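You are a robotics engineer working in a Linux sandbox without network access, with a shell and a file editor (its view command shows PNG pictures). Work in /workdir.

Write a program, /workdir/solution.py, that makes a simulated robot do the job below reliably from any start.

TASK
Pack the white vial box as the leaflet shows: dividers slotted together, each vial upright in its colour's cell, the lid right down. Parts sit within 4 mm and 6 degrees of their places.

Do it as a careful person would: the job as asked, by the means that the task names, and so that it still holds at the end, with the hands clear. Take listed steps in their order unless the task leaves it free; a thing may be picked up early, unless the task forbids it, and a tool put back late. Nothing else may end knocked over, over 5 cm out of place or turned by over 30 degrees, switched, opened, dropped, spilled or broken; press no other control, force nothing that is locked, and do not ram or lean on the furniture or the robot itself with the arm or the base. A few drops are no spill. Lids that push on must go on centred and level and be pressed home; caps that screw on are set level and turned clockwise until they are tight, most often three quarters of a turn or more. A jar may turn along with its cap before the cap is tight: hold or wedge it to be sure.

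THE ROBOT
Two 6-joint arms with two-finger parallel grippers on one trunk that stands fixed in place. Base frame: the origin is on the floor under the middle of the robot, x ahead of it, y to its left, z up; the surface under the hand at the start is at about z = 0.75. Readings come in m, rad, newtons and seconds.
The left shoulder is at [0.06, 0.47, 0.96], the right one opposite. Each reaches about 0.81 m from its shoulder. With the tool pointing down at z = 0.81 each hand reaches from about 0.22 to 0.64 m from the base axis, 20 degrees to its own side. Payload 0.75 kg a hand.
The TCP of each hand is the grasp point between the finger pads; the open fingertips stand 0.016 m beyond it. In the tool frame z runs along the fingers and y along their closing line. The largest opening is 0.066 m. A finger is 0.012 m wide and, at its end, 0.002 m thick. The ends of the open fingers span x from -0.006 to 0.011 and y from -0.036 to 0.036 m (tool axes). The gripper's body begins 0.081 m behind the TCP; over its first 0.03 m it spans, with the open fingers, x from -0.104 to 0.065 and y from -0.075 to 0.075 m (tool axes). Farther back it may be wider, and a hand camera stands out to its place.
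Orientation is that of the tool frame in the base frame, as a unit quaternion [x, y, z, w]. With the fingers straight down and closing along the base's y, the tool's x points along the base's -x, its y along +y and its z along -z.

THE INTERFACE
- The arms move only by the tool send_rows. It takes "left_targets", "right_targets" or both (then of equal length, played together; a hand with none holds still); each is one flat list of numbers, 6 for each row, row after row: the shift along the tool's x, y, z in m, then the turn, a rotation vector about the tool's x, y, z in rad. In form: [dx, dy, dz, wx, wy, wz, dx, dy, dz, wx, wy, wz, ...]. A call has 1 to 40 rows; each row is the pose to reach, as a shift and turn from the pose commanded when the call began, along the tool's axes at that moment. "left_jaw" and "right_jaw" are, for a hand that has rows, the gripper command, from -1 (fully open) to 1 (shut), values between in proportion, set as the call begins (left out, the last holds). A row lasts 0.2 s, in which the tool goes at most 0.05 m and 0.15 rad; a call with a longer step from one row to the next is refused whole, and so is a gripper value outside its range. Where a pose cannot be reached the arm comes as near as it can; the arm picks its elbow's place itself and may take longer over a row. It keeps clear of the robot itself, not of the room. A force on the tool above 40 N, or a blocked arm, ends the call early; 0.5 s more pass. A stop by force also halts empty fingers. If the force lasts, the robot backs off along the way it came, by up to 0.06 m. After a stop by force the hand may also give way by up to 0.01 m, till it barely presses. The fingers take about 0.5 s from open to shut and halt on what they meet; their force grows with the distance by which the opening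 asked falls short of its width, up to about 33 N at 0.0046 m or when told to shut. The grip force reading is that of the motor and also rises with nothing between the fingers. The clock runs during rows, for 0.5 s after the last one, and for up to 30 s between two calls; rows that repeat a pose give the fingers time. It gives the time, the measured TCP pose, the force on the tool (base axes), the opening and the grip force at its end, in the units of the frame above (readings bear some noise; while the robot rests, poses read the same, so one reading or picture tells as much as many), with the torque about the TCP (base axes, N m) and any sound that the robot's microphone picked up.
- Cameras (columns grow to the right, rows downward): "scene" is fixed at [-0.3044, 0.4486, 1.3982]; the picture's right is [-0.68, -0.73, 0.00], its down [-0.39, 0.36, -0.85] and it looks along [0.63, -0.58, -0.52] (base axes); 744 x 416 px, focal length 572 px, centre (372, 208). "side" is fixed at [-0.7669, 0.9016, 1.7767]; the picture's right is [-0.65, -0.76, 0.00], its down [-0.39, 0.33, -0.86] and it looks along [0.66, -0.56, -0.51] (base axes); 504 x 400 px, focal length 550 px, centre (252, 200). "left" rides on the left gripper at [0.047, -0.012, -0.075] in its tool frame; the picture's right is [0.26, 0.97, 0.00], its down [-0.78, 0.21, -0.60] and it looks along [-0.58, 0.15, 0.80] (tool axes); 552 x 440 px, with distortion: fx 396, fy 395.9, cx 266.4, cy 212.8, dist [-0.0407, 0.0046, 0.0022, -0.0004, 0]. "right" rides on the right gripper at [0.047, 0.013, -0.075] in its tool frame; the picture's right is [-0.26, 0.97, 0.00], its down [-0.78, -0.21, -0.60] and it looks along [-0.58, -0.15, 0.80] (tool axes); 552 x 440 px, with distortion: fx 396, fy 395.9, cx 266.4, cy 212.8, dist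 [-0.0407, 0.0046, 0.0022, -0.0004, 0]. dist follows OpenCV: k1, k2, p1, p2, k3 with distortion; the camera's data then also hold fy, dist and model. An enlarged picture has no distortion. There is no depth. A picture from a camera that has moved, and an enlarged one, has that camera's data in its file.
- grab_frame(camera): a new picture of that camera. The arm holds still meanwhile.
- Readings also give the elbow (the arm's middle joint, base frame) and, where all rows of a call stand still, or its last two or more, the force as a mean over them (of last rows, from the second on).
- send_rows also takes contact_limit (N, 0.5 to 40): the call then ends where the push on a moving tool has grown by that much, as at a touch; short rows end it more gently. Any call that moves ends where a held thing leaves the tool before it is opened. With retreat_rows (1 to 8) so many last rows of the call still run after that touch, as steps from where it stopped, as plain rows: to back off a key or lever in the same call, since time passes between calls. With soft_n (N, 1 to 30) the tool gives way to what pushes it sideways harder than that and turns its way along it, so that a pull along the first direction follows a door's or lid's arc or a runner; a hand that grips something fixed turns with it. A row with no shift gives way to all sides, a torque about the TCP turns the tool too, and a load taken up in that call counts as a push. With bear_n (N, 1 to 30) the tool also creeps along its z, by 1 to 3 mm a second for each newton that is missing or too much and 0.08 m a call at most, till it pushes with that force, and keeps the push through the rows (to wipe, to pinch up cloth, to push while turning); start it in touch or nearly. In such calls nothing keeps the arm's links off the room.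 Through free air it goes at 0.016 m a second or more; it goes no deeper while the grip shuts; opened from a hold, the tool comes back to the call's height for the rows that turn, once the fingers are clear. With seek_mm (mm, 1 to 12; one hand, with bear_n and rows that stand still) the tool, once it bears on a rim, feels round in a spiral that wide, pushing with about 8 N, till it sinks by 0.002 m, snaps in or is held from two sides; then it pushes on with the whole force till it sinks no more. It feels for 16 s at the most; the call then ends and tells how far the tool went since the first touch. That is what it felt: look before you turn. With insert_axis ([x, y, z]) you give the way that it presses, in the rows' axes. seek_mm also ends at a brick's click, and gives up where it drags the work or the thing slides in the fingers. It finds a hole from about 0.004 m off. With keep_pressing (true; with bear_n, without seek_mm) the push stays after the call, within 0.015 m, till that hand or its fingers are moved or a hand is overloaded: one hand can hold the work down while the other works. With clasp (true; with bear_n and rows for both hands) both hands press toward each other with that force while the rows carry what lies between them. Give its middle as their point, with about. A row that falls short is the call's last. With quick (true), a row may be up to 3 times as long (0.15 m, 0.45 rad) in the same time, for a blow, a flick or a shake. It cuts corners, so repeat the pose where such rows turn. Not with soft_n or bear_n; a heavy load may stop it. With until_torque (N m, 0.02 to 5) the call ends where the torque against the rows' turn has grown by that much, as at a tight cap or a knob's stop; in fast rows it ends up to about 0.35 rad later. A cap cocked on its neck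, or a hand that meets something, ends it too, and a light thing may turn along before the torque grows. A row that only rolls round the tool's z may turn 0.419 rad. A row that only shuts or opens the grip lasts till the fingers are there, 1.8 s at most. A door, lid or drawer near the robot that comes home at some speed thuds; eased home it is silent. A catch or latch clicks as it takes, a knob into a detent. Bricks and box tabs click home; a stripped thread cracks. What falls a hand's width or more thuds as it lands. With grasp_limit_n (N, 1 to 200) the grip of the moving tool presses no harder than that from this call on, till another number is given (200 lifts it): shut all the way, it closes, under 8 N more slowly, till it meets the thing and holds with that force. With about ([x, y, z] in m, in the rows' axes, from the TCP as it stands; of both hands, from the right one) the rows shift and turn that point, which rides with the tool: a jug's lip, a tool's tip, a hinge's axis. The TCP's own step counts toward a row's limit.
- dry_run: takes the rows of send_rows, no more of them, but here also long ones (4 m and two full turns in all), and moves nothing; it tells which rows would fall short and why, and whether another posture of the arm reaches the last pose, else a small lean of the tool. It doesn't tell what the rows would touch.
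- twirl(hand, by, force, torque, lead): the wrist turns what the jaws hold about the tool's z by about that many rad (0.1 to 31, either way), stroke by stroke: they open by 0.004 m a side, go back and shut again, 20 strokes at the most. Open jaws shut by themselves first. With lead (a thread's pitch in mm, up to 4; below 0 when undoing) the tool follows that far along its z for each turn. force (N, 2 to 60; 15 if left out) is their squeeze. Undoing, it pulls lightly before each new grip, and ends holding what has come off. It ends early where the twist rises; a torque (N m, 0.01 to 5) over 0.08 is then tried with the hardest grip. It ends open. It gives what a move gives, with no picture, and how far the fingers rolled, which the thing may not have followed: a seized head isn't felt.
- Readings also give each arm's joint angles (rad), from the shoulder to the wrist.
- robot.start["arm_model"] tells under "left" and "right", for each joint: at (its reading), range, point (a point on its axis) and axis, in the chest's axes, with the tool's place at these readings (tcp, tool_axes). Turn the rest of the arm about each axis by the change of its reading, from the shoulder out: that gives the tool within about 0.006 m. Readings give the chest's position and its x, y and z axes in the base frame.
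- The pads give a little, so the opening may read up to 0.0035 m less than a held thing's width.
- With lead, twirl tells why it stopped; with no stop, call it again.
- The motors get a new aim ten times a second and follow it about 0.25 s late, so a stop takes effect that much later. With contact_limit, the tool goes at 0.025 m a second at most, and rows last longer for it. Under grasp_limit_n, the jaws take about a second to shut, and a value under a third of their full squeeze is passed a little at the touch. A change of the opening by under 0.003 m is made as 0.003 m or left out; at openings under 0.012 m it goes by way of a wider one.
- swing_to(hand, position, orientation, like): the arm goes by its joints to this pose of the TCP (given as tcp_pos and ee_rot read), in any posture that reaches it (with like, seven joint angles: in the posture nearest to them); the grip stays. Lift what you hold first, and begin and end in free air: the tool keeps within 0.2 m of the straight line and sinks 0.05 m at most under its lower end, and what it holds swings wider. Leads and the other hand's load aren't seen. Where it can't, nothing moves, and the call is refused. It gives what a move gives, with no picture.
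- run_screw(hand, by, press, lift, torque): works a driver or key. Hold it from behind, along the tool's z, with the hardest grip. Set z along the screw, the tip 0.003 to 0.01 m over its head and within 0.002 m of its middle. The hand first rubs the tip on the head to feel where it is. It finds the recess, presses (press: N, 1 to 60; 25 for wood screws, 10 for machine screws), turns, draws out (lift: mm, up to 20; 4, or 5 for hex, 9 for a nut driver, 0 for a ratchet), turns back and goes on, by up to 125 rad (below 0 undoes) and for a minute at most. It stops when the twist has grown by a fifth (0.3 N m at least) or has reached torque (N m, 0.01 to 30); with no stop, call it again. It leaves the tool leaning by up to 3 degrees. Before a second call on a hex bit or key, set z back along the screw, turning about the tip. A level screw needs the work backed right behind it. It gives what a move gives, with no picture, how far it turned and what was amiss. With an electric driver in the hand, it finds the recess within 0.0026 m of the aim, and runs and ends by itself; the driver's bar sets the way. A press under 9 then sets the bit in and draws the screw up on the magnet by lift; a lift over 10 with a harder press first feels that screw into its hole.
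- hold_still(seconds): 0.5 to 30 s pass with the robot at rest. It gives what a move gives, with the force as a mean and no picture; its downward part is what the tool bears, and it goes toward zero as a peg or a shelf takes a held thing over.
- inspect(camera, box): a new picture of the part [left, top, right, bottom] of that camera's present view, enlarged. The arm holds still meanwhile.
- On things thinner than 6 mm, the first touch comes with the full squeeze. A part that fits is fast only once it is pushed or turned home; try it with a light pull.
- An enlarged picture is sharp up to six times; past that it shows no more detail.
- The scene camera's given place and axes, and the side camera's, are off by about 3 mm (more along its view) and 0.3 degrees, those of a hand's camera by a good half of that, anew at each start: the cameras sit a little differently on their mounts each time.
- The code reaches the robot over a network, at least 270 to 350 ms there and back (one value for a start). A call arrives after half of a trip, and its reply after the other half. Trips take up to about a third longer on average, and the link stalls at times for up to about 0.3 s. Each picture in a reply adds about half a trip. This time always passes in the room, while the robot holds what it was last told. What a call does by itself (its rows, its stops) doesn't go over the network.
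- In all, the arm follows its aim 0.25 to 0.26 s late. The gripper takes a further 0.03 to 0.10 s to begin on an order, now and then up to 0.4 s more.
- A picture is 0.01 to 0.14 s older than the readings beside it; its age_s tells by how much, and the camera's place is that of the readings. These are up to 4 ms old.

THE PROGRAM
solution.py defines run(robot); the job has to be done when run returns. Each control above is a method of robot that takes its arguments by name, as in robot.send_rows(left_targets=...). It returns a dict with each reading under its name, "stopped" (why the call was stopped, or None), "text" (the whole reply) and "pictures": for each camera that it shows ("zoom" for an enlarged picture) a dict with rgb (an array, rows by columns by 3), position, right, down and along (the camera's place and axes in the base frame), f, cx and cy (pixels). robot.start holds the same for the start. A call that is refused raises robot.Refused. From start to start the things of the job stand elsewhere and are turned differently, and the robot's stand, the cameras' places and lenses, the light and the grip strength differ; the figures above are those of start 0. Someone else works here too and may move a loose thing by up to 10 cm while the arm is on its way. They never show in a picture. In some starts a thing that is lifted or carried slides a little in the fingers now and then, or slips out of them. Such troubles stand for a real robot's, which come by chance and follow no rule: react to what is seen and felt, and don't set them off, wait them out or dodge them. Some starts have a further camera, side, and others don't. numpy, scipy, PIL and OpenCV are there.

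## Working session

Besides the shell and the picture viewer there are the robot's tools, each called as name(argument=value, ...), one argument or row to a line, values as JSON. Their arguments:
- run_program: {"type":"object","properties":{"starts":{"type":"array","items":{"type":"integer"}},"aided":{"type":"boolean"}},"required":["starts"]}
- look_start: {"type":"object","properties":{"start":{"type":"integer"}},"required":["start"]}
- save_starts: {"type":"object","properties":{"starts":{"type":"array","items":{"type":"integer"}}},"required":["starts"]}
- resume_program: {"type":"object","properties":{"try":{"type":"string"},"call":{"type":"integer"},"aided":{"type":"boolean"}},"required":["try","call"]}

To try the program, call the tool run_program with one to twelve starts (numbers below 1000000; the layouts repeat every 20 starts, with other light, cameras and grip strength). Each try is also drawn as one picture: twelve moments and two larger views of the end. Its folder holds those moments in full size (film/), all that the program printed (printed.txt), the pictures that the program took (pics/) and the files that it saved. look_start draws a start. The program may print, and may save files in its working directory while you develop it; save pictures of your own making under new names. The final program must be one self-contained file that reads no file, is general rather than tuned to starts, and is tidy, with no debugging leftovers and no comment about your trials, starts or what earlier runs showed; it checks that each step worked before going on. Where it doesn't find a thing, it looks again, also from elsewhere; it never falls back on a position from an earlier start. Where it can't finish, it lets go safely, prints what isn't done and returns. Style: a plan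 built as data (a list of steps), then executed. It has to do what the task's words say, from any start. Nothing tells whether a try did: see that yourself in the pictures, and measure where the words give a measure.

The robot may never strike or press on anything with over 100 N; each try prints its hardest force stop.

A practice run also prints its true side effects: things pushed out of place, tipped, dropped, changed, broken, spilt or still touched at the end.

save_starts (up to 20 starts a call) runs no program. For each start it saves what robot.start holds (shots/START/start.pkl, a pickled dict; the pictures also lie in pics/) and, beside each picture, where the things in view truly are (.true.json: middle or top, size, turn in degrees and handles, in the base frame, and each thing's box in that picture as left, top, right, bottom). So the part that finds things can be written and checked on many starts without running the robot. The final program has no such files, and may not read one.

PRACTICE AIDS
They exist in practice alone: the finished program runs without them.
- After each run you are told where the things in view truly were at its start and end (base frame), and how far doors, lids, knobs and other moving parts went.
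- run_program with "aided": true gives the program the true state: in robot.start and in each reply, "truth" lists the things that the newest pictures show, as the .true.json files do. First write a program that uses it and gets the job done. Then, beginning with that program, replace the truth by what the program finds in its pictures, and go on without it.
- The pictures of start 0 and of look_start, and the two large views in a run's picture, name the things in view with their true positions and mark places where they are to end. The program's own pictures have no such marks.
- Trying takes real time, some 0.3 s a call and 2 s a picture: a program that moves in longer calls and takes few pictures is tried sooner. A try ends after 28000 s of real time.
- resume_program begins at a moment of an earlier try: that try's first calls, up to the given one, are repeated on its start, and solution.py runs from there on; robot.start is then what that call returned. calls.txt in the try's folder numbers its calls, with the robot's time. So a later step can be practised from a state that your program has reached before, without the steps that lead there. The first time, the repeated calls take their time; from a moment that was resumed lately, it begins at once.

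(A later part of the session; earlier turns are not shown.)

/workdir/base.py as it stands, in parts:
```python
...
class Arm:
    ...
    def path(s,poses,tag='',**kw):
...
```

View /workdir/v/inside046.png

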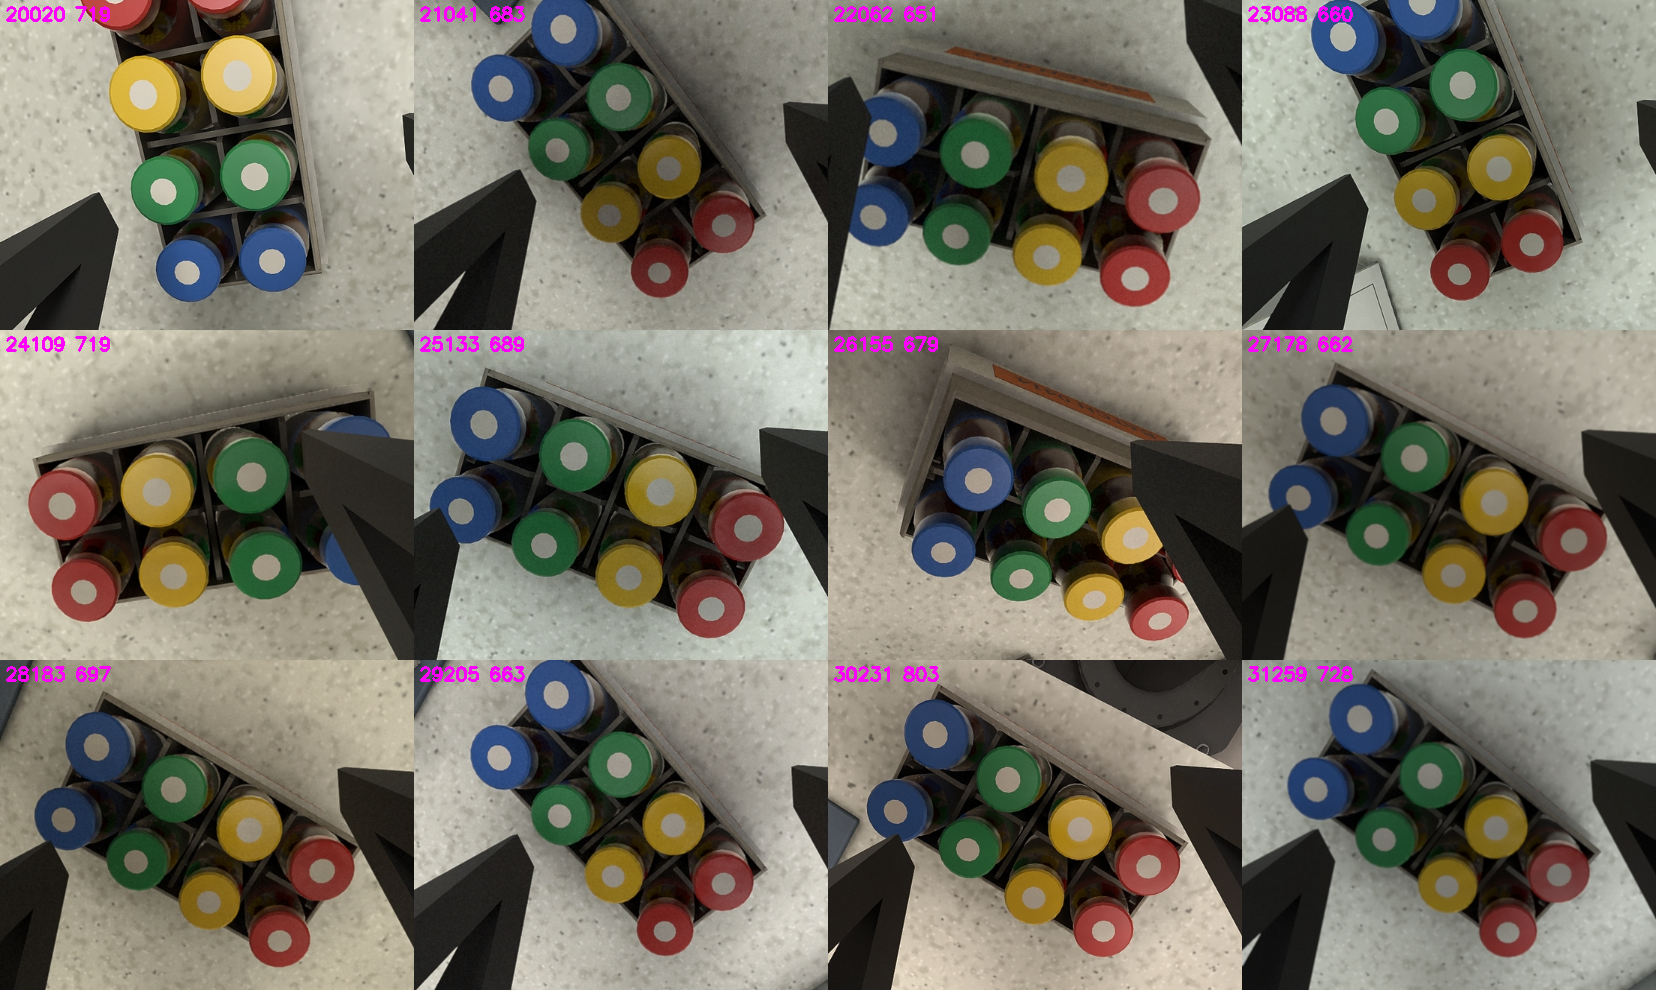

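run_program(
  starts=[40004,41026,42047,43070,44092,45114,46136,47157,48163,49191,50205,51239],
)

```text
start 40004: the program ran to its end; ended at 1207 s after 738 calls; force stops 0; side effects: none; picture: runs/047_start40004/film.png
truly, at the start (base frame, m): white vial box middle [0.367, -0.06, 0.778], turned -107.0 degrees; long card divider middle [0.322, -0.275, 0.78], turned -84.0 degrees; short card divider middle [0.253, -0.235, 0.78], turned -84.0 degrees; short card divider middle [0.26, -0.301, 0.78], turned -84.0 degrees; short card divider middle [0.266, -0.367, 0.78], turned -84.0 degrees; white box lid middle [0.422, -0.276, 0.78], turned -106.0 degrees; red sealed vial middle [0.372, 0.215, 0.793], turned -90.0 degrees; red sealed vial middle [0.308, 0.165, 0.793], turned -90.0 degrees; yellow sealed vial middle [0.308, 0.265, 0.793], turned -90.0 degrees; yellow sealed vial middle [0.306, 0.04, 0.789], turned 103.0 degrees; green sealed vial middle [0.308, 0.115, 0.793], turned -90.0 degrees; green sealed vial middle [0.35, 0.366, 0.789], turned -157.0 degrees; blue sealed vial middle [0.372, 0.165, 0.793], turned -90.0 degrees; blue sealed vial middle [0.308, 0.215, 0.793], turned -90.0 degrees; headspace cap middle [0.555, -0.26, 0.821], turned -90.0 degrees; vial cap middle [0.554, -0.143, 0.782], turned -90.0 degrees
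truly, at the end (base frame, m): white vial box middle [0.267, -0.098, 0.778], turned -100.0 degrees; long card divider middle [0.267, -0.098, 0.778], turned 80.0 degrees; short card divider middle [0.263, -0.124, 0.778], turned -12.0 degrees; short card divider middle [0.267, -0.098, 0.778], turned -10.0 degrees; white box lid middle [0.268, -0.097, 0.809], turned -100.0 degrees; red sealed vial middle [0.288, -0.059, 0.792], turned 155.0 degrees; red sealed vial middle [0.262, -0.054, 0.792], turned 175.0 degrees; yellow sealed vial middle [0.256, -0.084, 0.792], turned -116.0 degrees; yellow sealed vial middle [0.283, -0.088, 0.792], turned 117.0 degrees; green sealed vial middle [0.252, -0.109, 0.792], turned -54.0 degrees; green sealed vial middle [0.279, -0.113, 0.792], turned 69.0 degrees; blue sealed vial middle [0.247, -0.136, 0.792], turned -125.0 degrees; blue sealed vial middle [0.274, -0.14, 0.792], turned 175.0 degrees; divider holder middle [0.333, -0.294, 0.759], turned -84.0 degrees; vial stand middle [0.339, 0.191, 0.761], turned -90.0 degrees; headspace cap middle [0.555, -0.364, 0.821], turned -90.0 degrees
draw the box near: the box is not where it was
The box is packed.

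start 41026: the program ran to its end; ended at 1221 s after 743 calls; force stops 0; side effects: none; picture: runs/047_start41026/film.png
truly, at the start (base frame, m): white vial box middle [0.419, -0.115, 0.778], turned -74.0 degrees; long card divider middle [0.381, -0.316, 0.78], turned -86.0 degrees; short card divider middle [0.313, -0.274, 0.78], turned -86.0 degrees; short card divider middle [0.318, -0.34, 0.78], turned -86.0 degrees; short card divider middle [0.322, -0.406, 0.78], turned -86.0 degrees; white box lid middle [0.509, -0.371, 0.78], turned -20.0 degrees; red sealed vial middle [0.422, 0.165, 0.793], turned -90.0 degrees; red sealed vial middle [0.358, 0.115, 0.793], turned -90.0 degrees; yellow sealed vial middle [0.358, 0.215, 0.793], turned -90.0 degrees; yellow sealed vial middle [0.422, 0.065, 0.793], turned -90.0 degrees; green sealed vial middle [0.402, -0.007, 0.789], turned 9.0 degrees; green sealed vial middle [0.285, 0.196, 0.789], turned -177.0 degrees; blue sealed vial middle [0.422, 0.115, 0.793], turned -90.0 degrees; blue sealed vial middle [0.358, 0.165, 0.793], turned -90.0 degrees; vial stand middle [0.39, 0.14, 0.761], turned -90.0 degrees; divider holder middle [0.392, -0.335, 0.759], turned -86.0 degrees
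truly, at the end (base frame, m): white vial box middle [0.389, -0.13, 0.778], turned -73.0 degrees; short card divider middle [0.39, -0.131, 0.778], turned -163.0 degrees; short card divider middle [0.397, -0.156, 0.778], turned 17.0 degrees; short card divider middle [0.381, -0.105, 0.778], turned 17.0 degrees; white box lid middle [0.39, -0.129, 0.809], turned -73.0 degrees; red sealed vial middle [0.364, -0.096, 0.792], turned -116.0 degrees; red sealed vial middle [0.39, -0.088, 0.792], turned -176.0 degrees; yellow sealed vial middle [0.398, -0.113, 0.792], turned -116.0 degrees; yellow sealed vial middle [0.372, -0.122, 0.792], turned -156.0 degrees; green sealed vial middle [0.381, -0.146, 0.792], turned 3.0 degrees; green sealed vial middle [0.406, -0.14, 0.792], turned 157.0 degrees; blue sealed vial middle [0.413, -0.165, 0.792], turned -116.0 degrees; blue sealed vial middle [0.389, -0.173, 0.792], turned -46.0 degrees; divider holder middle [0.391, -0.336, 0.759], turned -86.0 degrees; vial stand middle [0.389, 0.141, 0.761], turned -90.0 degrees; headspace cap middle [0.605, -0.31, 0.821], turned -90.0 degrees
The box is packed.

start 42047: the program ran to its end; ended at 1188 s after 719 calls; force stops 0; side effects: none; picture: runs/047_start42047/film.png
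truly, at the start (base frame, m): white vial box middle [0.372, -0.061, 0.778], turned -79.0 degrees; long card divider middle [0.306, -0.267, 0.78], turned -86.0 degrees; short card divider middle [0.238, -0.226, 0.78], turned -86.0 degrees; short card divider middle [0.243, -0.292, 0.78], turned -86.0 degrees; short card divider middle [0.248, -0.358, 0.78], turned -86.0 degrees; white box lid middle [0.401, -0.243, 0.78], turned 23.0 degrees; red sealed vial middle [0.372, 0.215, 0.793], turned -90.0 degrees; red sealed vial middle [0.308, 0.165, 0.793], turned -90.0 degrees; yellow sealed vial middle [0.308, 0.265, 0.793], turned -90.0 degrees; yellow sealed vial middle [0.372, 0.115, 0.793], turned -90.0 degrees; green sealed vial middle [0.263, 0.05, 0.789], turned -52.0 degrees; green sealed vial middle [0.372, 0.265, 0.793], turned -90.0 degrees; blue sealed vial middle [0.372, 0.165, 0.793], turned -90.0 degrees; blue sealed vial middle [0.308, 0.215, 0.793], turned -90.0 degrees; vial stand middle [0.34, 0.19, 0.761], turned -90.0 degrees; divider holder middle [0.317, -0.286, 0.759], turned -86.0 degrees
truly, at the end (base frame, m): white vial box middle [0.342, -0.098, 0.778], turned -79.0 degrees; long card divider middle [0.342, -0.098, 0.778], turned -79.0 degrees; short card divider middle [0.348, -0.125, 0.778], turned -169.0 degrees; short card divider middle [0.337, -0.071, 0.778], turned -169.0 degrees; short card divider middle [0.342, -0.098, 0.778], turned -168.0 degrees; white box lid middle [0.342, -0.098, 0.809], turned 101.0 degrees; red sealed vial middle [0.348, -0.057, 0.792], turned 157.0 degrees; red sealed vial middle [0.322, -0.061, 0.792], turned -103.0 degrees; yellow sealed vial middle [0.327, -0.087, 0.792], turned -164.0 degrees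; yellow sealed vial middle [0.352, -0.083, 0.792], turned -104.0 degrees; green sealed vial middle [0.332, -0.114, 0.792], turned -65.0 degrees; green sealed vial middle [0.357, -0.109, 0.792], turned -165.0 degrees; blue sealed vial middle [0.363, -0.135, 0.792], turned -123.0 degrees; blue sealed vial middle [0.337, -0.141, 0.792], turned -123.0 degrees; divider holder middle [0.317, -0.286, 0.759], turned -85.0 degrees; vial stand middle [0.339, 0.191, 0.761], turned -90.0 degrees
The box is packed.

start 43070: the program ran to its end; ended at 1264 s after 767 calls; force stops 0; side effects: none; picture: runs/047_start43070/film.png
truly, at the start (base frame, m): white vial box middle [0.368, 0.0, 0.778], turned -108.0 degrees; long card divider middle [0.336, -0.219, 0.78], turned -85.0 degrees; short card divider middle [0.267, -0.18, 0.78], turned -85.0 degrees; short card divider middle [0.274, -0.245, 0.78], turned -85.0 degrees; short card divider middle [0.28, -0.311, 0.78], turned -85.0 degrees; white box lid middle [0.464, -0.231, 0.78], turned 33.0 degrees; red sealed vial middle [0.372, 0.265, 0.793], turned -90.0 degrees; red sealed vial middle [0.308, 0.215, 0.793], turned -90.0 degrees; yellow sealed vial middle [0.308, 0.315, 0.793], turned -90.0 degrees; yellow sealed vial middle [0.372, 0.165, 0.793], turned -90.0 degrees; green sealed vial middle [0.279, 0.109, 0.789], turned -152.0 degrees; green sealed vial middle [0.369, 0.354, 0.789], turned 104.0 degrees; blue sealed vial middle [0.372, 0.215, 0.793], turned -90.0 degrees; blue sealed vial middle [0.308, 0.265, 0.793], turned -90.0 degrees; vial stand middle [0.34, 0.24, 0.761], turned -90.0 degrees; divider holder middle [0.348, -0.238, 0.759], turned -85.0 degrees
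truly, at the end (base frame, m): white vial box middle [0.29, -0.047, 0.778], turned -106.0 degrees; long card divider middle [0.29, -0.047, 0.778], turned -106.0 degrees; short card divider middle [0.29, -0.047, 0.778], turned -16.0 degrees; short card divider middle [0.283, -0.073, 0.778], turned -16.0 degrees; short card divider middle [0.298, -0.021, 0.778], turned -15.0 degrees; white box lid middle [0.289, -0.047, 0.809], turned 74.0 degrees; red sealed vial middle [0.287, -0.004, 0.792], turned -101.0 degrees; red sealed vial middle [0.313, -0.011, 0.792], turned -171.0 degrees; yellow sealed vial middle [0.28, -0.031, 0.792], turned -122.0 degrees; yellow sealed vial middle [0.306, -0.038, 0.792], turned -102.0 degrees; green sealed vial middle [0.273, -0.056, 0.792], turned -163.0 degrees; green sealed vial middle [0.299, -0.064, 0.792], turned 72.0 degrees; blue sealed vial middle [0.292, -0.089, 0.792], turned 148.0 degrees; blue sealed vial middle [0.266, -0.081, 0.792], turned -61.0 degrees; vial stand middle [0.338, 0.242, 0.761], turned -90.0 degrees; divider holder middle [0.346, -0.239, 0.759], turned -84.0 degrees
short divider 2: the divider sticks 22 mm above its place
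The box is packed.

start 44092: the program ran to its end; ended at 1097 s after 694 calls; force stops 0; side effects: none; picture: runs/047_start44092/film.png
truly, at the start (base frame, m): white vial box middle [0.419, -0.063, 0.778], turned -95.0 degrees; long card divider middle [0.383, -0.265, 0.78], turned -92.0 degrees; short card divider middle [0.319, -0.217, 0.78], turned -92.0 degrees; short card divider middle [0.317, -0.283, 0.78], turned -92.0 degrees; short card divider middle [0.315, -0.349, 0.78], turned -92.0 degrees; white box lid middle [0.531, -0.299, 0.779], turned -107.0 degrees; red sealed vial middle [0.422, 0.215, 0.793], turned -90.0 degrees; red sealed vial middle [0.358, 0.165, 0.793], turned -90.0 degrees; yellow sealed vial middle [0.358, 0.265, 0.793], turned -90.0 degrees; yellow sealed vial middle [0.413, 0.059, 0.789], turned 67.0 degrees; green sealed vial middle [0.235, -0.028, 0.789], turned -139.0 degrees; green sealed vial middle [0.422, 0.265, 0.793], turned -90.0 degrees; blue sealed vial middle [0.422, 0.165, 0.793], turned -90.0 degrees; blue sealed vial middle [0.358, 0.215, 0.793], turned -90.0 degrees; vial stand middle [0.39, 0.19, 0.761], turned -90.0 degrees; vial box leaflet middle [0.611, 0.232, 0.883], turned -90.0 degrees
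truly, at the end (base frame, m): white vial box middle [0.362, -0.106, 0.778], turned -95.0 degrees; long card divider middle [0.362, -0.106, 0.778], turned -95.0 degrees; short card divider middle [0.362, -0.106, 0.778], turned -6.0 degrees; short card divider middle [0.36, -0.134, 0.778], turned -5.0 degrees; short card divider middle [0.364, -0.079, 0.778], turned -5.0 degrees; white box lid middle [0.363, -0.106, 0.809], turned -95.0 degrees; red sealed vial middle [0.379, -0.066, 0.792], turned -180.0 degrees; red sealed vial middle [0.351, -0.064, 0.792], turned -180.0 degrees; yellow sealed vial middle [0.376, -0.095, 0.792], turned 1.0 degrees; yellow sealed vial middle [0.35, -0.09, 0.792], turned 87.0 degrees; green sealed vial middle [0.374, -0.122, 0.792], turned 134.0 degrees; green sealed vial middle [0.348, -0.118, 0.792], turned -69.0 degrees; blue sealed vial middle [0.346, -0.145, 0.792], turned -129.0 degrees; blue sealed vial middle [0.372, -0.147, 0.792], turned -129.0 degrees; divider holder middle [0.391, -0.285, 0.759], turned -92.0 degrees; vial stand middle [0.389, 0.19, 0.761], turned -90.0 degrees
The box is packed.

start 45114: the program ran to its end; ended at 1105 s after 678 calls; force stops 0; side effects: none; picture: runs/047_start45114/film.png
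truly, at the start (base frame, m): white vial box middle [0.37, -0.1, 0.778], turned -90.0 degrees; long card divider middle [0.313, -0.325, 0.78], turned -90.0 degrees; short card divider middle [0.248, -0.278, 0.78], turned -90.0 degrees; short card divider middle [0.248, -0.344, 0.78], turned -90.0 degrees; short card divider middle [0.248, -0.41, 0.78], turned -90.0 degrees; white box lid middle [0.449, -0.349, 0.78], turned 143.0 degrees; red sealed vial middle [0.372, 0.165, 0.793], turned -90.0 degrees; red sealed vial middle [0.308, 0.115, 0.793], turned -90.0 degrees; yellow sealed vial middle [0.308, 0.215, 0.793], turned -90.0 degrees; yellow sealed vial middle [0.372, 0.065, 0.793], turned -90.0 degrees; green sealed vial middle [0.295, -0.105, 0.789], turned -141.0 degrees; green sealed vial middle [0.354, 0.255, 0.789], turned -146.0 degrees; blue sealed vial middle [0.372, 0.115, 0.793], turned -90.0 degrees; blue sealed vial middle [0.308, 0.165, 0.793], turned -90.0 degrees; vial stand middle [0.34, 0.14, 0.761], turned -90.0 degrees; divider holder middle [0.323, -0.345, 0.759], turned -90.0 degrees
truly, at the end (base frame, m): white vial box middle [0.357, -0.108, 0.778], turned -91.0 degrees; short card divider middle [0.357, -0.108, 0.778], turned -1.0 degrees; short card divider middle [0.357, -0.081, 0.778], turned -1.0 degrees; white box lid middle [0.358, -0.108, 0.809], turned 89.0 degrees; red sealed vial middle [0.372, -0.068, 0.792], turned -177.0 degrees; red sealed vial middle [0.345, -0.067, 0.792], turned -96.0 degrees; yellow sealed vial middle [0.37, -0.095, 0.792], turned -120.0 degrees; yellow sealed vial middle [0.345, -0.095, 0.792], turned -156.0 degrees; green sealed vial middle [0.371, -0.122, 0.792], turned -148.0 degrees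; green sealed vial middle [0.344, -0.121, 0.792], turned 148.0 degrees; blue sealed vial middle [0.342, -0.148, 0.792], turned -46.0 degrees; blue sealed vial middle [0.371, -0.149, 0.792], turned -137.0 degrees; divider holder middle [0.322, -0.345, 0.759], turned -90.0 degrees; vial stand middle [0.339, 0.142, 0.761], turned -90.0 degrees; headspace cap middle [0.555, -0.31, 0.821], turned -90.0 degrees; headspace cap middle [0.563, -0.362, 0.821], turned -90.0 degrees
The box is packed.

start 46136: the program ran to its end; ended at 1116 s after 679 calls; force stops 0; side effects: none; picture: runs/047_start46136/film.png
truly, at the start (base frame, m): white vial box middle [0.369, -0.025, 0.778], turned -75.0 degrees; long card divider middle [0.308, -0.22, 0.78], turned -97.0 degrees; short card divider middle [0.249, -0.167, 0.78], turned -97.0 degrees; short card divider middle [0.241, -0.233, 0.78], turned -97.0 degrees; short card divider middle [0.234, -0.298, 0.78], turned -97.0 degrees; white box lid middle [0.434, -0.291, 0.779], turned 98.0 degrees; red sealed vial middle [0.372, 0.265, 0.793], turned -90.0 degrees; red sealed vial middle [0.308, 0.215, 0.793], turned -90.0 degrees; yellow sealed vial middle [0.308, 0.315, 0.793], turned -90.0 degrees; yellow sealed vial middle [0.372, 0.165, 0.793], turned -90.0 degrees; green sealed vial middle [0.229, 0.015, 0.789], turned 134.0 degrees; green sealed vial middle [0.348, 0.381, 0.789], turned 130.0 degrees; blue sealed vial middle [0.372, 0.215, 0.793], turned -90.0 degrees; blue sealed vial middle [0.308, 0.265, 0.793], turned -90.0 degrees; vial stand middle [0.34, 0.24, 0.761], turned -90.0 degrees; divider holder middle [0.316, -0.241, 0.759], turned -97.0 degrees
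truly, at the end (base frame, m): white vial box middle [0.308, -0.064, 0.778], turned -75.0 degrees; long card divider middle [0.308, -0.064, 0.778], turned -76.0 degrees; short card divider middle [0.308, -0.064, 0.778], turned -166.0 degrees; short card divider middle [0.302, -0.038, 0.778], turned -165.0 degrees; short card divider middle [0.315, -0.09, 0.778], turned -166.0 degrees; white box lid middle [0.308, -0.063, 0.809], turned 105.0 degrees; red sealed vial middle [0.285, -0.028, 0.792], turned -111.0 degrees; red sealed vial middle [0.311, -0.022, 0.792], turned 160.0 degrees; yellow sealed vial middle [0.318, -0.048, 0.792], turned -140.0 degrees; yellow sealed vial middle [0.291, -0.055, 0.792], turned 179.0 degrees; green sealed vial middle [0.324, -0.073, 0.792], turned 104.0 degrees; green sealed vial middle [0.298, -0.08, 0.792], turned 129.0 degrees; blue sealed vial middle [0.331, -0.1, 0.792], turned 141.0 degrees; blue sealed vial middle [0.306, -0.105, 0.792], turned -50.0 degrees; vial stand middle [0.339, 0.241, 0.761], turned -90.0 degrees; divider holder middle [0.315, -0.242, 0.759], turned -97.0 degrees
short divider 2: the divider sticks 5 mm above its place
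The box is packed.

start 47157: the program ran to its end; ended at 1129 s after 702 calls; force stops 0; side effects: none; picture: runs/047_start47157/film.png
truly, at the start (base frame, m): white vial box middle [0.418, -0.049, 0.778], turned -86.0 degrees; long card divider middle [0.356, -0.273, 0.78], turned -104.0 degrees; short card divider middle [0.304, -0.213, 0.78], turned -104.0 degrees; short card divider middle [0.288, -0.277, 0.78], turned -104.0 degrees; short card divider middle [0.272, -0.341, 0.78], turned -104.0 degrees; white box lid middle [0.48, -0.353, 0.779], turned 69.0 degrees; red sealed vial middle [0.422, 0.215, 0.793], turned -90.0 degrees; red sealed vial middle [0.358, 0.165, 0.793], turned -90.0 degrees; yellow sealed vial middle [0.358, 0.265, 0.793], turned -90.0 degrees; yellow sealed vial middle [0.422, 0.115, 0.793], turned -90.0 degrees; green sealed vial middle [0.359, 0.055, 0.789], turned 33.0 degrees; green sealed vial middle [0.422, 0.265, 0.793], turned -90.0 degrees; blue sealed vial middle [0.422, 0.165, 0.793], turned -90.0 degrees; blue sealed vial middle [0.358, 0.215, 0.793], turned -90.0 degrees; vial stand middle [0.39, 0.19, 0.761], turned -90.0 degrees; vial box leaflet middle [0.64, 0.208, 0.883], turned -83.0 degrees
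truly, at the end (base frame, m): white vial box middle [0.357, -0.093, 0.778], turned -85.0 degrees; long card divider middle [0.357, -0.093, 0.778], turned -85.0 degrees; short card divider middle [0.357, -0.093, 0.778], turned -175.0 degrees; short card divider middle [0.359, -0.12, 0.778], turned 5.0 degrees; short card divider middle [0.354, -0.066, 0.778], turned 5.0 degrees; white box lid middle [0.357, -0.092, 0.809], turned 95.0 degrees; red sealed vial middle [0.366, -0.051, 0.792], turned -170.0 degrees; red sealed vial middle [0.339, -0.054, 0.792], turned -150.0 degrees; yellow sealed vial middle [0.342, -0.081, 0.792], turned -130.0 degrees; yellow sealed vial middle [0.369, -0.077, 0.792], turned -170.0 degrees; green sealed vial middle [0.344, -0.107, 0.792], turned -8.0 degrees; green sealed vial middle [0.372, -0.104, 0.792], turned -130.0 degrees; blue sealed vial middle [0.347, -0.134, 0.792], turned -40.0 degrees; blue sealed vial middle [0.374, -0.132, 0.792], turned -131.0 degrees; divider holder middle [0.358, -0.295, 0.759], turned -103.0 degrees; vial stand middle [0.389, 0.191, 0.761], turned -90.0 degrees
The box is packed.

start 48163: the program ran to its end; ended at 1107 s after 681 calls; force stops 0; side effects: none; picture: runs/047_start48163/film.png
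truly, at the start (base frame, m): white vial box middle [0.366, -0.039, 0.778], turned -94.0 degrees; long card divider middle [0.315, -0.268, 0.78], turned -96.0 degrees; short card divider middle [0.254, -0.216, 0.78], turned -96.0 degrees; short card divider middle [0.248, -0.281, 0.78], turned -96.0 degrees; short card divider middle [0.241, -0.347, 0.78], turned -96.0 degrees; white box lid middle [0.49, -0.211, 0.775], turned 91.0 degrees; red sealed vial middle [0.372, 0.215, 0.793], turned -90.0 degrees; red sealed vial middle [0.308, 0.165, 0.793], turned -90.0 degrees; yellow sealed vial middle [0.308, 0.265, 0.793], turned -90.0 degrees; yellow sealed vial middle [0.28, 0.029, 0.789], turned -179.0 degrees; green sealed vial middle [0.236, 0.064, 0.789], turned -6.0 degrees; green sealed vial middle [0.324, 0.372, 0.789], turned 143.0 degrees; blue sealed vial middle [0.372, 0.165, 0.793], turned -90.0 degrees; blue sealed vial middle [0.308, 0.215, 0.793], turned -90.0 degrees; headspace cap middle [0.555, -0.26, 0.821], turned -90.0 degrees; vial cap middle [0.554, -0.143, 0.782], turned -90.0 degrees
truly, at the end (base frame, m): white vial box middle [0.337, -0.082, 0.778], turned -92.0 degrees; long card divider middle [0.337, -0.081, 0.778], turned -92.0 degrees; short card divider middle [0.336, -0.082, 0.778], turned 178.0 degrees; short card divider middle [0.337, -0.055, 0.778], turned -2.0 degrees; short card divider middle [0.336, -0.108, 0.778], turned -2.0 degrees; white box lid middle [0.336, -0.081, 0.809], turned 88.0 degrees; red sealed vial middle [0.351, -0.041, 0.792], turned 165.0 degrees; red sealed vial middle [0.324, -0.042, 0.792], turned -116.0 degrees; yellow sealed vial middle [0.323, -0.067, 0.792], turned -66.0 degrees; yellow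 sealed vial middle [0.351, -0.068, 0.792], turned -164.0 degrees; green sealed vial middle [0.349, -0.096, 0.792], turned -112.0 degrees; green sealed vial middle [0.323, -0.094, 0.792], turned 168.0 degrees; blue sealed vial middle [0.323, -0.121, 0.792], turned -126.0 degrees; blue sealed vial middle [0.349, -0.123, 0.792], turned -126.0 degrees; divider holder middle [0.321, -0.289, 0.759], turned -95.0 degrees; vial stand middle [0.339, 0.191, 0.761], turned -90.0 degrees
The box is packed.

start 49191: the program ran to its end; ended at 1392 s after 796 calls; force stops 0; side effects: none; picture: runs/047_start49191/film.png
truly, at the start (base frame, m): white vial box middle [0.471, -0.011, 0.778], turned -96.0 degrees; long card divider middle [0.414, -0.227, 0.78], turned -98.0 degrees; short card divider middle [0.357, -0.172, 0.78], turned -98.0 degrees; short card divider middle [0.347, -0.237, 0.78], turned -98.0 degrees; short card divider middle [0.338, -0.302, 0.78], turned -98.0 degrees; white box lid middle [0.547, -0.18, 0.779], turned 35.0 degrees; red sealed vial middle [0.472, 0.265, 0.793], turned -90.0 degrees; red sealed vial middle [0.408, 0.215, 0.793], turned -90.0 degrees; yellow sealed vial middle [0.408, 0.315, 0.793], turned -90.0 degrees; yellow sealed vial middle [0.472, 0.165, 0.793], turned -90.0 degrees; green sealed vial middle [0.436, 0.124, 0.789], turned -113.0 degrees; green sealed vial middle [0.475, 0.44, 0.789], turned 3.0 degrees; blue sealed vial middle [0.472, 0.215, 0.793], turned -90.0 degrees; blue sealed vial middle [0.408, 0.265, 0.793], turned -90.0 degrees; vial stand middle [0.44, 0.24, 0.761], turned -90.0 degrees; divider holder middle [0.421, -0.248, 0.759], turned -98.0 degrees
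truly, at the end (base frame, m): white vial box middle [0.287, -0.052, 0.778], turned -95.0 degrees; long card divider middle [0.287, -0.051, 0.778], turned 85.0 degrees; short card divider middle [0.284, -0.078, 0.778], turned -7.0 degrees; short card divider middle [0.289, -0.025, 0.778], turned -5.0 degrees; white box lid middle [0.287, -0.051, 0.809], turned 85.0 degrees; red sealed vial middle [0.276, -0.01, 0.792], turned 160.0 degrees; red sealed vial middle [0.303, -0.012, 0.792], turned -180.0 degrees; yellow sealed vial middle [0.301, -0.039, 0.792], turned -19.0 degrees; yellow sealed vial middle [0.274, -0.036, 0.792], turned -91.0 degrees; green sealed vial middle [0.299, -0.065, 0.792], turned 137.0 degrees; green sealed vial middle [0.271, -0.063, 0.792], turned -46.0 degrees; blue sealed vial middle [0.268, -0.09, 0.792], turned -30.0 degrees; blue sealed vial middle [0.296, -0.092, 0.792], turned -120.0 degrees; divider holder middle [0.418, -0.248, 0.759], turned -98.0 degrees; vial stand middle [0.439, 0.24, 0.761], turned -90.0 degrees; headspace cap middle [0.655, -0.314, 0.821], turned -90.0 degrees
The box is packed.

start 50205: the program ran to its end; ended at 1071 s after 640 calls; force stops 0; side effects: none; picture: runs/047_start50205/film.png
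truly, at the start (base frame, m): white vial box middle [0.42, -0.2, 0.778], turned -90.0 degrees; long card divider middle [0.362, -0.41, 0.78], turned -82.0 degrees; short card divider middle [0.291, -0.374, 0.78], turned -82.0 degrees; short card divider middle [0.301, -0.439, 0.78], turned -82.0 degrees; short card divider middle [0.31, -0.505, 0.78], turned -82.0 degrees; white box lid middle [0.493, -0.366, 0.78], turned 169.0 degrees; red sealed vial middle [0.422, 0.065, 0.793], turned -90.0 degrees; red sealed vial middle [0.358, 0.015, 0.793], turned -90.0 degrees; yellow sealed vial middle [0.358, 0.115, 0.793], turned -90.0 degrees; yellow sealed vial middle [0.301, -0.137, 0.789], turned 163.0 degrees; green sealed vial middle [0.358, -0.035, 0.793], turned -90.0 degrees; green sealed vial middle [0.422, 0.115, 0.793], turned -90.0 degrees; blue sealed vial middle [0.422, 0.015, 0.793], turned -90.0 degrees; blue sealed vial middle [0.358, 0.065, 0.793], turned -90.0 degrees; vial stand middle [0.39, 0.04, 0.761], turned -90.0 degrees; divider holder middle [0.375, -0.429, 0.759], turned -82.0 degrees
truly, at the end (base frame, m): white vial box middle [0.41, -0.203, 0.778], turned -91.0 degrees; long card divider middle [0.41, -0.203, 0.778], turned -90.0 degrees; short card divider middle [0.41, -0.202, 0.778], turned 179.0 degrees; short card divider middle [0.411, -0.229, 0.778], turned 0.0 degrees; short card divider middle [0.411, -0.176, 0.778], turned -1.0 degrees; white box lid middle [0.411, -0.203, 0.809], turned -91.0 degrees; red sealed vial middle [0.397, -0.162, 0.792], turned -126.0 degrees; red sealed vial middle [0.425, -0.162, 0.792], turned -87.0 degrees; yellow sealed vial middle [0.397, -0.189, 0.792], turned -107.0 degrees; yellow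 sealed vial middle [0.424, -0.189, 0.792], turned 166.0 degrees; green sealed vial middle [0.424, -0.217, 0.792], turned 164.0 degrees; green sealed vial middle [0.396, -0.217, 0.792], turned -66.0 degrees; blue sealed vial middle [0.397, -0.243, 0.792], turned -140.0 degrees; blue sealed vial middle [0.423, -0.243, 0.792], turned -107.0 degrees; divider holder middle [0.372, -0.429, 0.759], turned -82.0 degrees; headspace cap middle [0.605, -0.41, 0.821], turned -90.0 degrees
The box is packed.

start 51239: the program ran to its end; ended at 1173 s after 699 calls; force stops 0; side effects: none; picture: runs/047_start51239/film.png
truly, at the start (base frame, m): white vial box middle [0.375, -0.097, 0.778], turned -80.0 degrees; long card divider middle [0.308, -0.313, 0.78], turned -95.0 degrees; short card divider middle [0.247, -0.261, 0.78], turned -95.0 degrees; short card divider middle [0.241, -0.327, 0.78], turned -95.0 degrees; short card divider middle [0.235, -0.392, 0.78], turned -95.0 degrees; white box lid middle [0.426, -0.298, 0.78], turned 97.0 degrees; red sealed vial middle [0.372, 0.165, 0.793], turned -90.0 degrees; red sealed vial middle [0.308, 0.115, 0.793], turned -90.0 degrees; yellow sealed vial middle [0.308, 0.215, 0.793], turned -90.0 degrees; yellow sealed vial middle [0.372, 0.065, 0.793], turned -90.0 degrees; green sealed vial middle [0.301, -0.094, 0.761], turned 98.0 degrees; green sealed vial middle [0.345, 0.252, 0.789], turned -84.0 degrees; blue sealed vial middle [0.372, 0.115, 0.793], turned -90.0 degrees; blue sealed vial middle [0.308, 0.165, 0.793], turned -90.0 degrees; vial stand middle [0.34, 0.14, 0.761], turned -90.0 degrees; vial box leaflet middle [0.588, 0.139, 0.883], turned -85.0 degrees
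truly, at the end (base frame, m): white vial box middle [0.365, -0.102, 0.778], turned -83.0 degrees; long card divider middle [0.365, -0.102, 0.778], turned -82.0 degrees; short card divider middle [0.365, -0.102, 0.778], turned 7.0 degrees; short card divider middle [0.362, -0.075, 0.778], turned 7.0 degrees; short card divider middle [0.369, -0.129, 0.778], turned 7.0 degrees; white box lid middle [0.366, -0.101, 0.809], turned 98.0 degrees; red sealed vial middle [0.347, -0.064, 0.792], turned -108.0 degrees; red sealed vial middle [0.374, -0.061, 0.792], turned -147.0 degrees; yellow sealed vial middle [0.377, -0.087, 0.792], turned -108.0 degrees; yellow sealed vial middle [0.35, -0.09, 0.792], turned -128.0 degrees; green sealed vial middle [0.38, -0.114, 0.792], turned 107.0 degrees; green sealed vial middle [0.354, -0.117, 0.792], turned -121.0 degrees; blue sealed vial middle [0.386, -0.14, 0.792], turned -128.0 degrees; blue sealed vial middle [0.358, -0.144, 0.792], turned -128.0 degrees; divider holder middle [0.316, -0.334, 0.759], turned -96.0 degrees; vial stand middle [0.339, 0.142, 0.761], turned -90.0 degrees
The box is packed.
```

```bash
cd /workdir && cmp solution.py v/solution_clean_2210.py && cmp solution.py runs/047_start40004/solution.py && echo unchanged && python3 - <<'EOF'
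import glob,cv2,numpy as np,os
tiles=[]
for d in sorted(glob.glob('runs/047_start*')):
    fs=sorted(glob.glob(d+'/pics/*_zoom.png'))[-10:]
    def score(f):
        h=cv2.cvtColor(cv2.imread(f),cv2.COLOR_BGR2HSV); m=(h[...,1]>110)&(h[...,2]>50); H=h[...,0]
        return min((m&((H<8)|(H>170))).sum(),(m&(H>18)&(H<34)).sum(),(m&(H>45)&(H<85)).sum(),(m&(H>100)&(H<125)).sum())
    f=max(fs,key=score); im=cv2.resize(cv2.imread(f),(414,330))
    cv2.putText(im,d[14:]+' '+os.path.basename(f)[:3],(5,20),0,.6,(255,0,255),2); tiles.append(im)
cv2.imwrite('v/inside047.png',np.vstack([np.hstack(tiles[k:k+4]) for k in (0,4,8)]))
EOF
sed -n 48,75p runs/047_start40004/calls.txt | tr '\n' ';'; ls runs/047_start40004/film
```

```text
unchanged
48 83.9 s swing_to;49 85.4 s hold_still;50 85.8 s inspect;51 102.0 s send_rows;52 104.7 s send_rows;53 106.2 s hold_still;54 106.6 s inspect;55 108.5 s hold_still;56 108.9 s inspect;57 110.8 s hold_still;58 111.2 s inspect;59 113.1 s send_rows;60 115.8 s swing_to;61 117.3 s hold_still;62 117.7 s inspect;63 121.2 s swing_to;64 122.7 s hold_still;65 123.0 s inspect;66 125.7 s swing_to;67 127.2 s hold_still;68 127.7 s inspect;69 135.8 s send_rows;70 137.3 s hold_still;71 137.7 s inspect;72 139.7 s send_rows;73 140.9 s send_rows;74 142.8 s send_rows;75 144.0 s send_rows;00_0s.png
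01_35s.png
02_80s.png
03_156s.png
04_218s.png
05_302s.png
06_415s.png
07_572s.png
08_744s.png
09_917s.png
10_1073s.png
11_1207s.png
```

View /workdir/v/inside047.png

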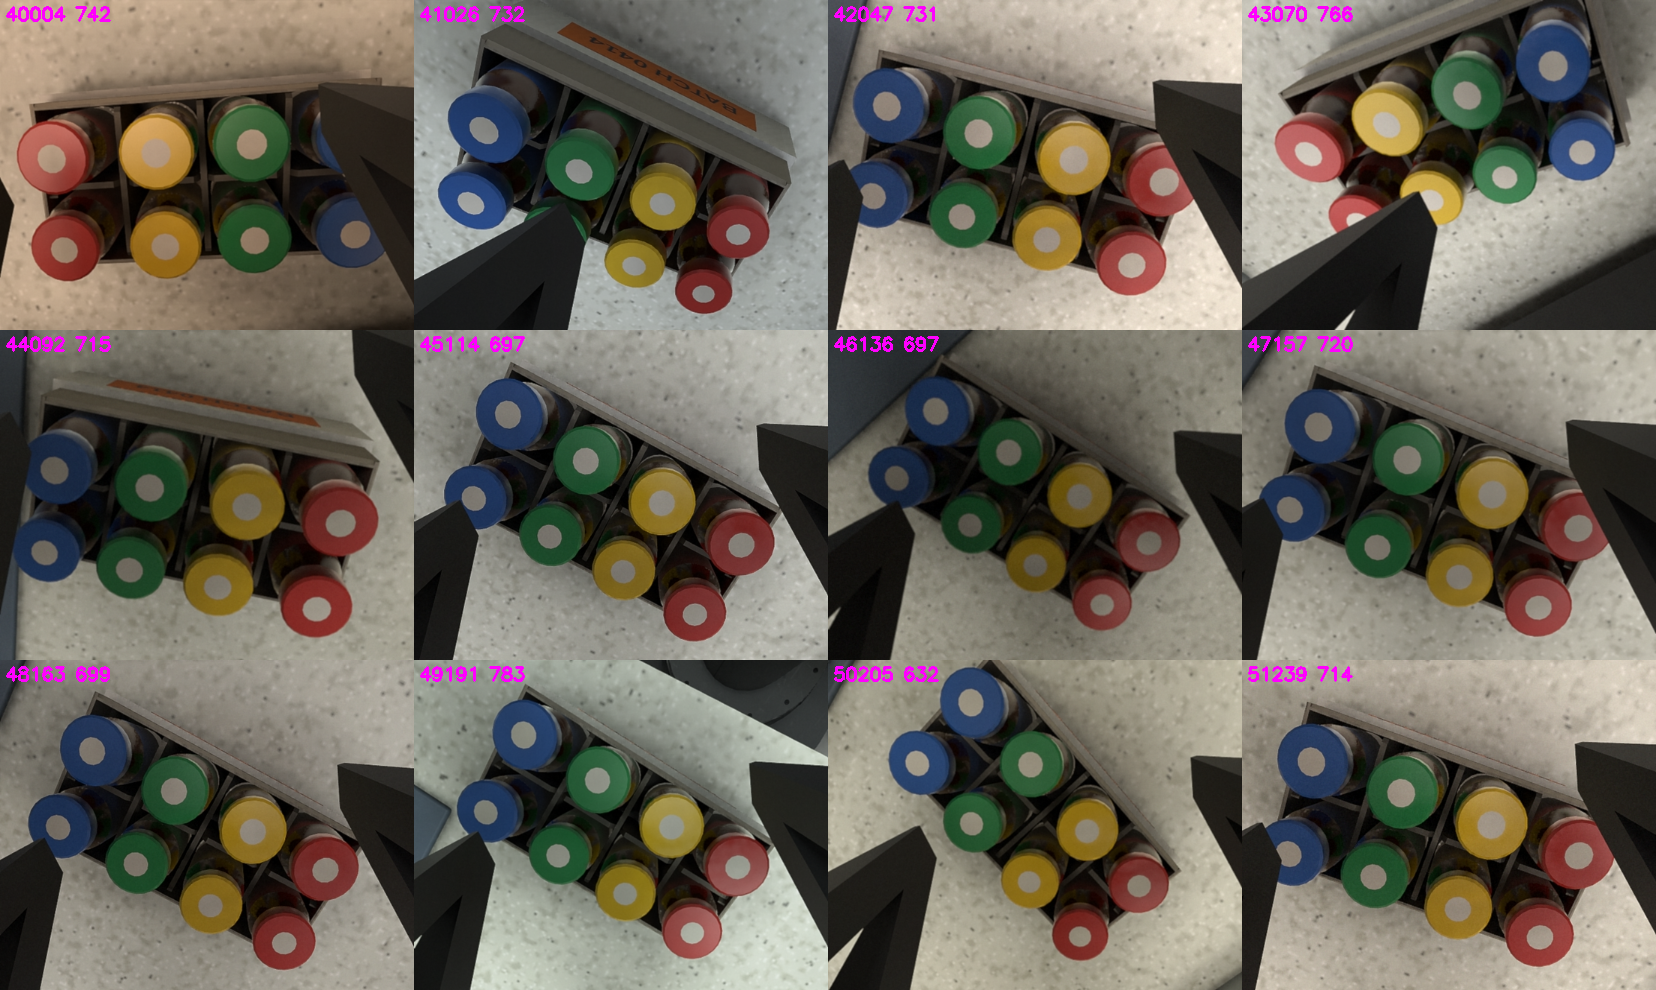

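View /workdir/runs/047_start40004/film.png

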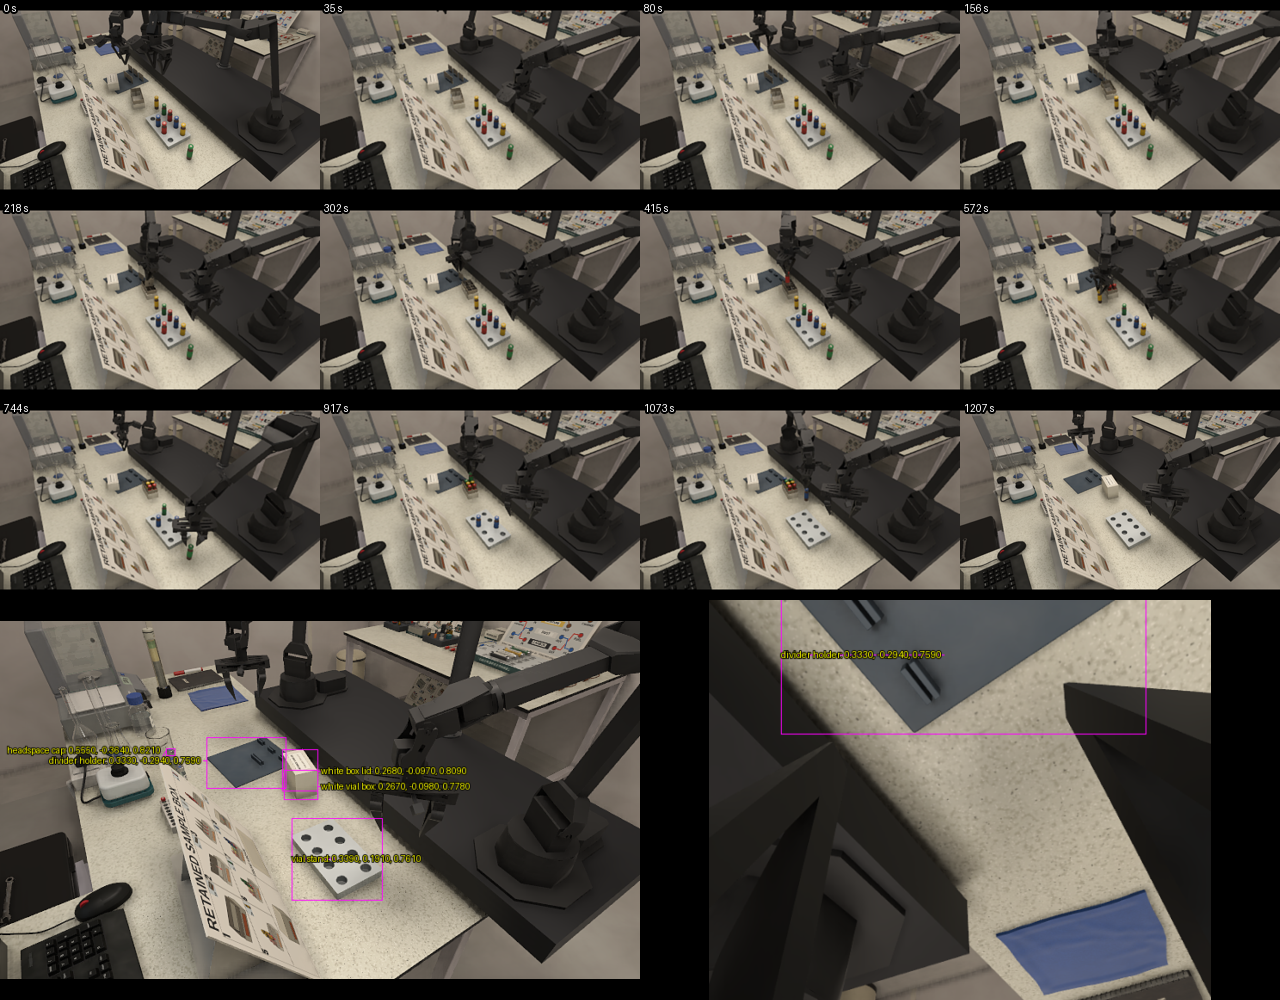

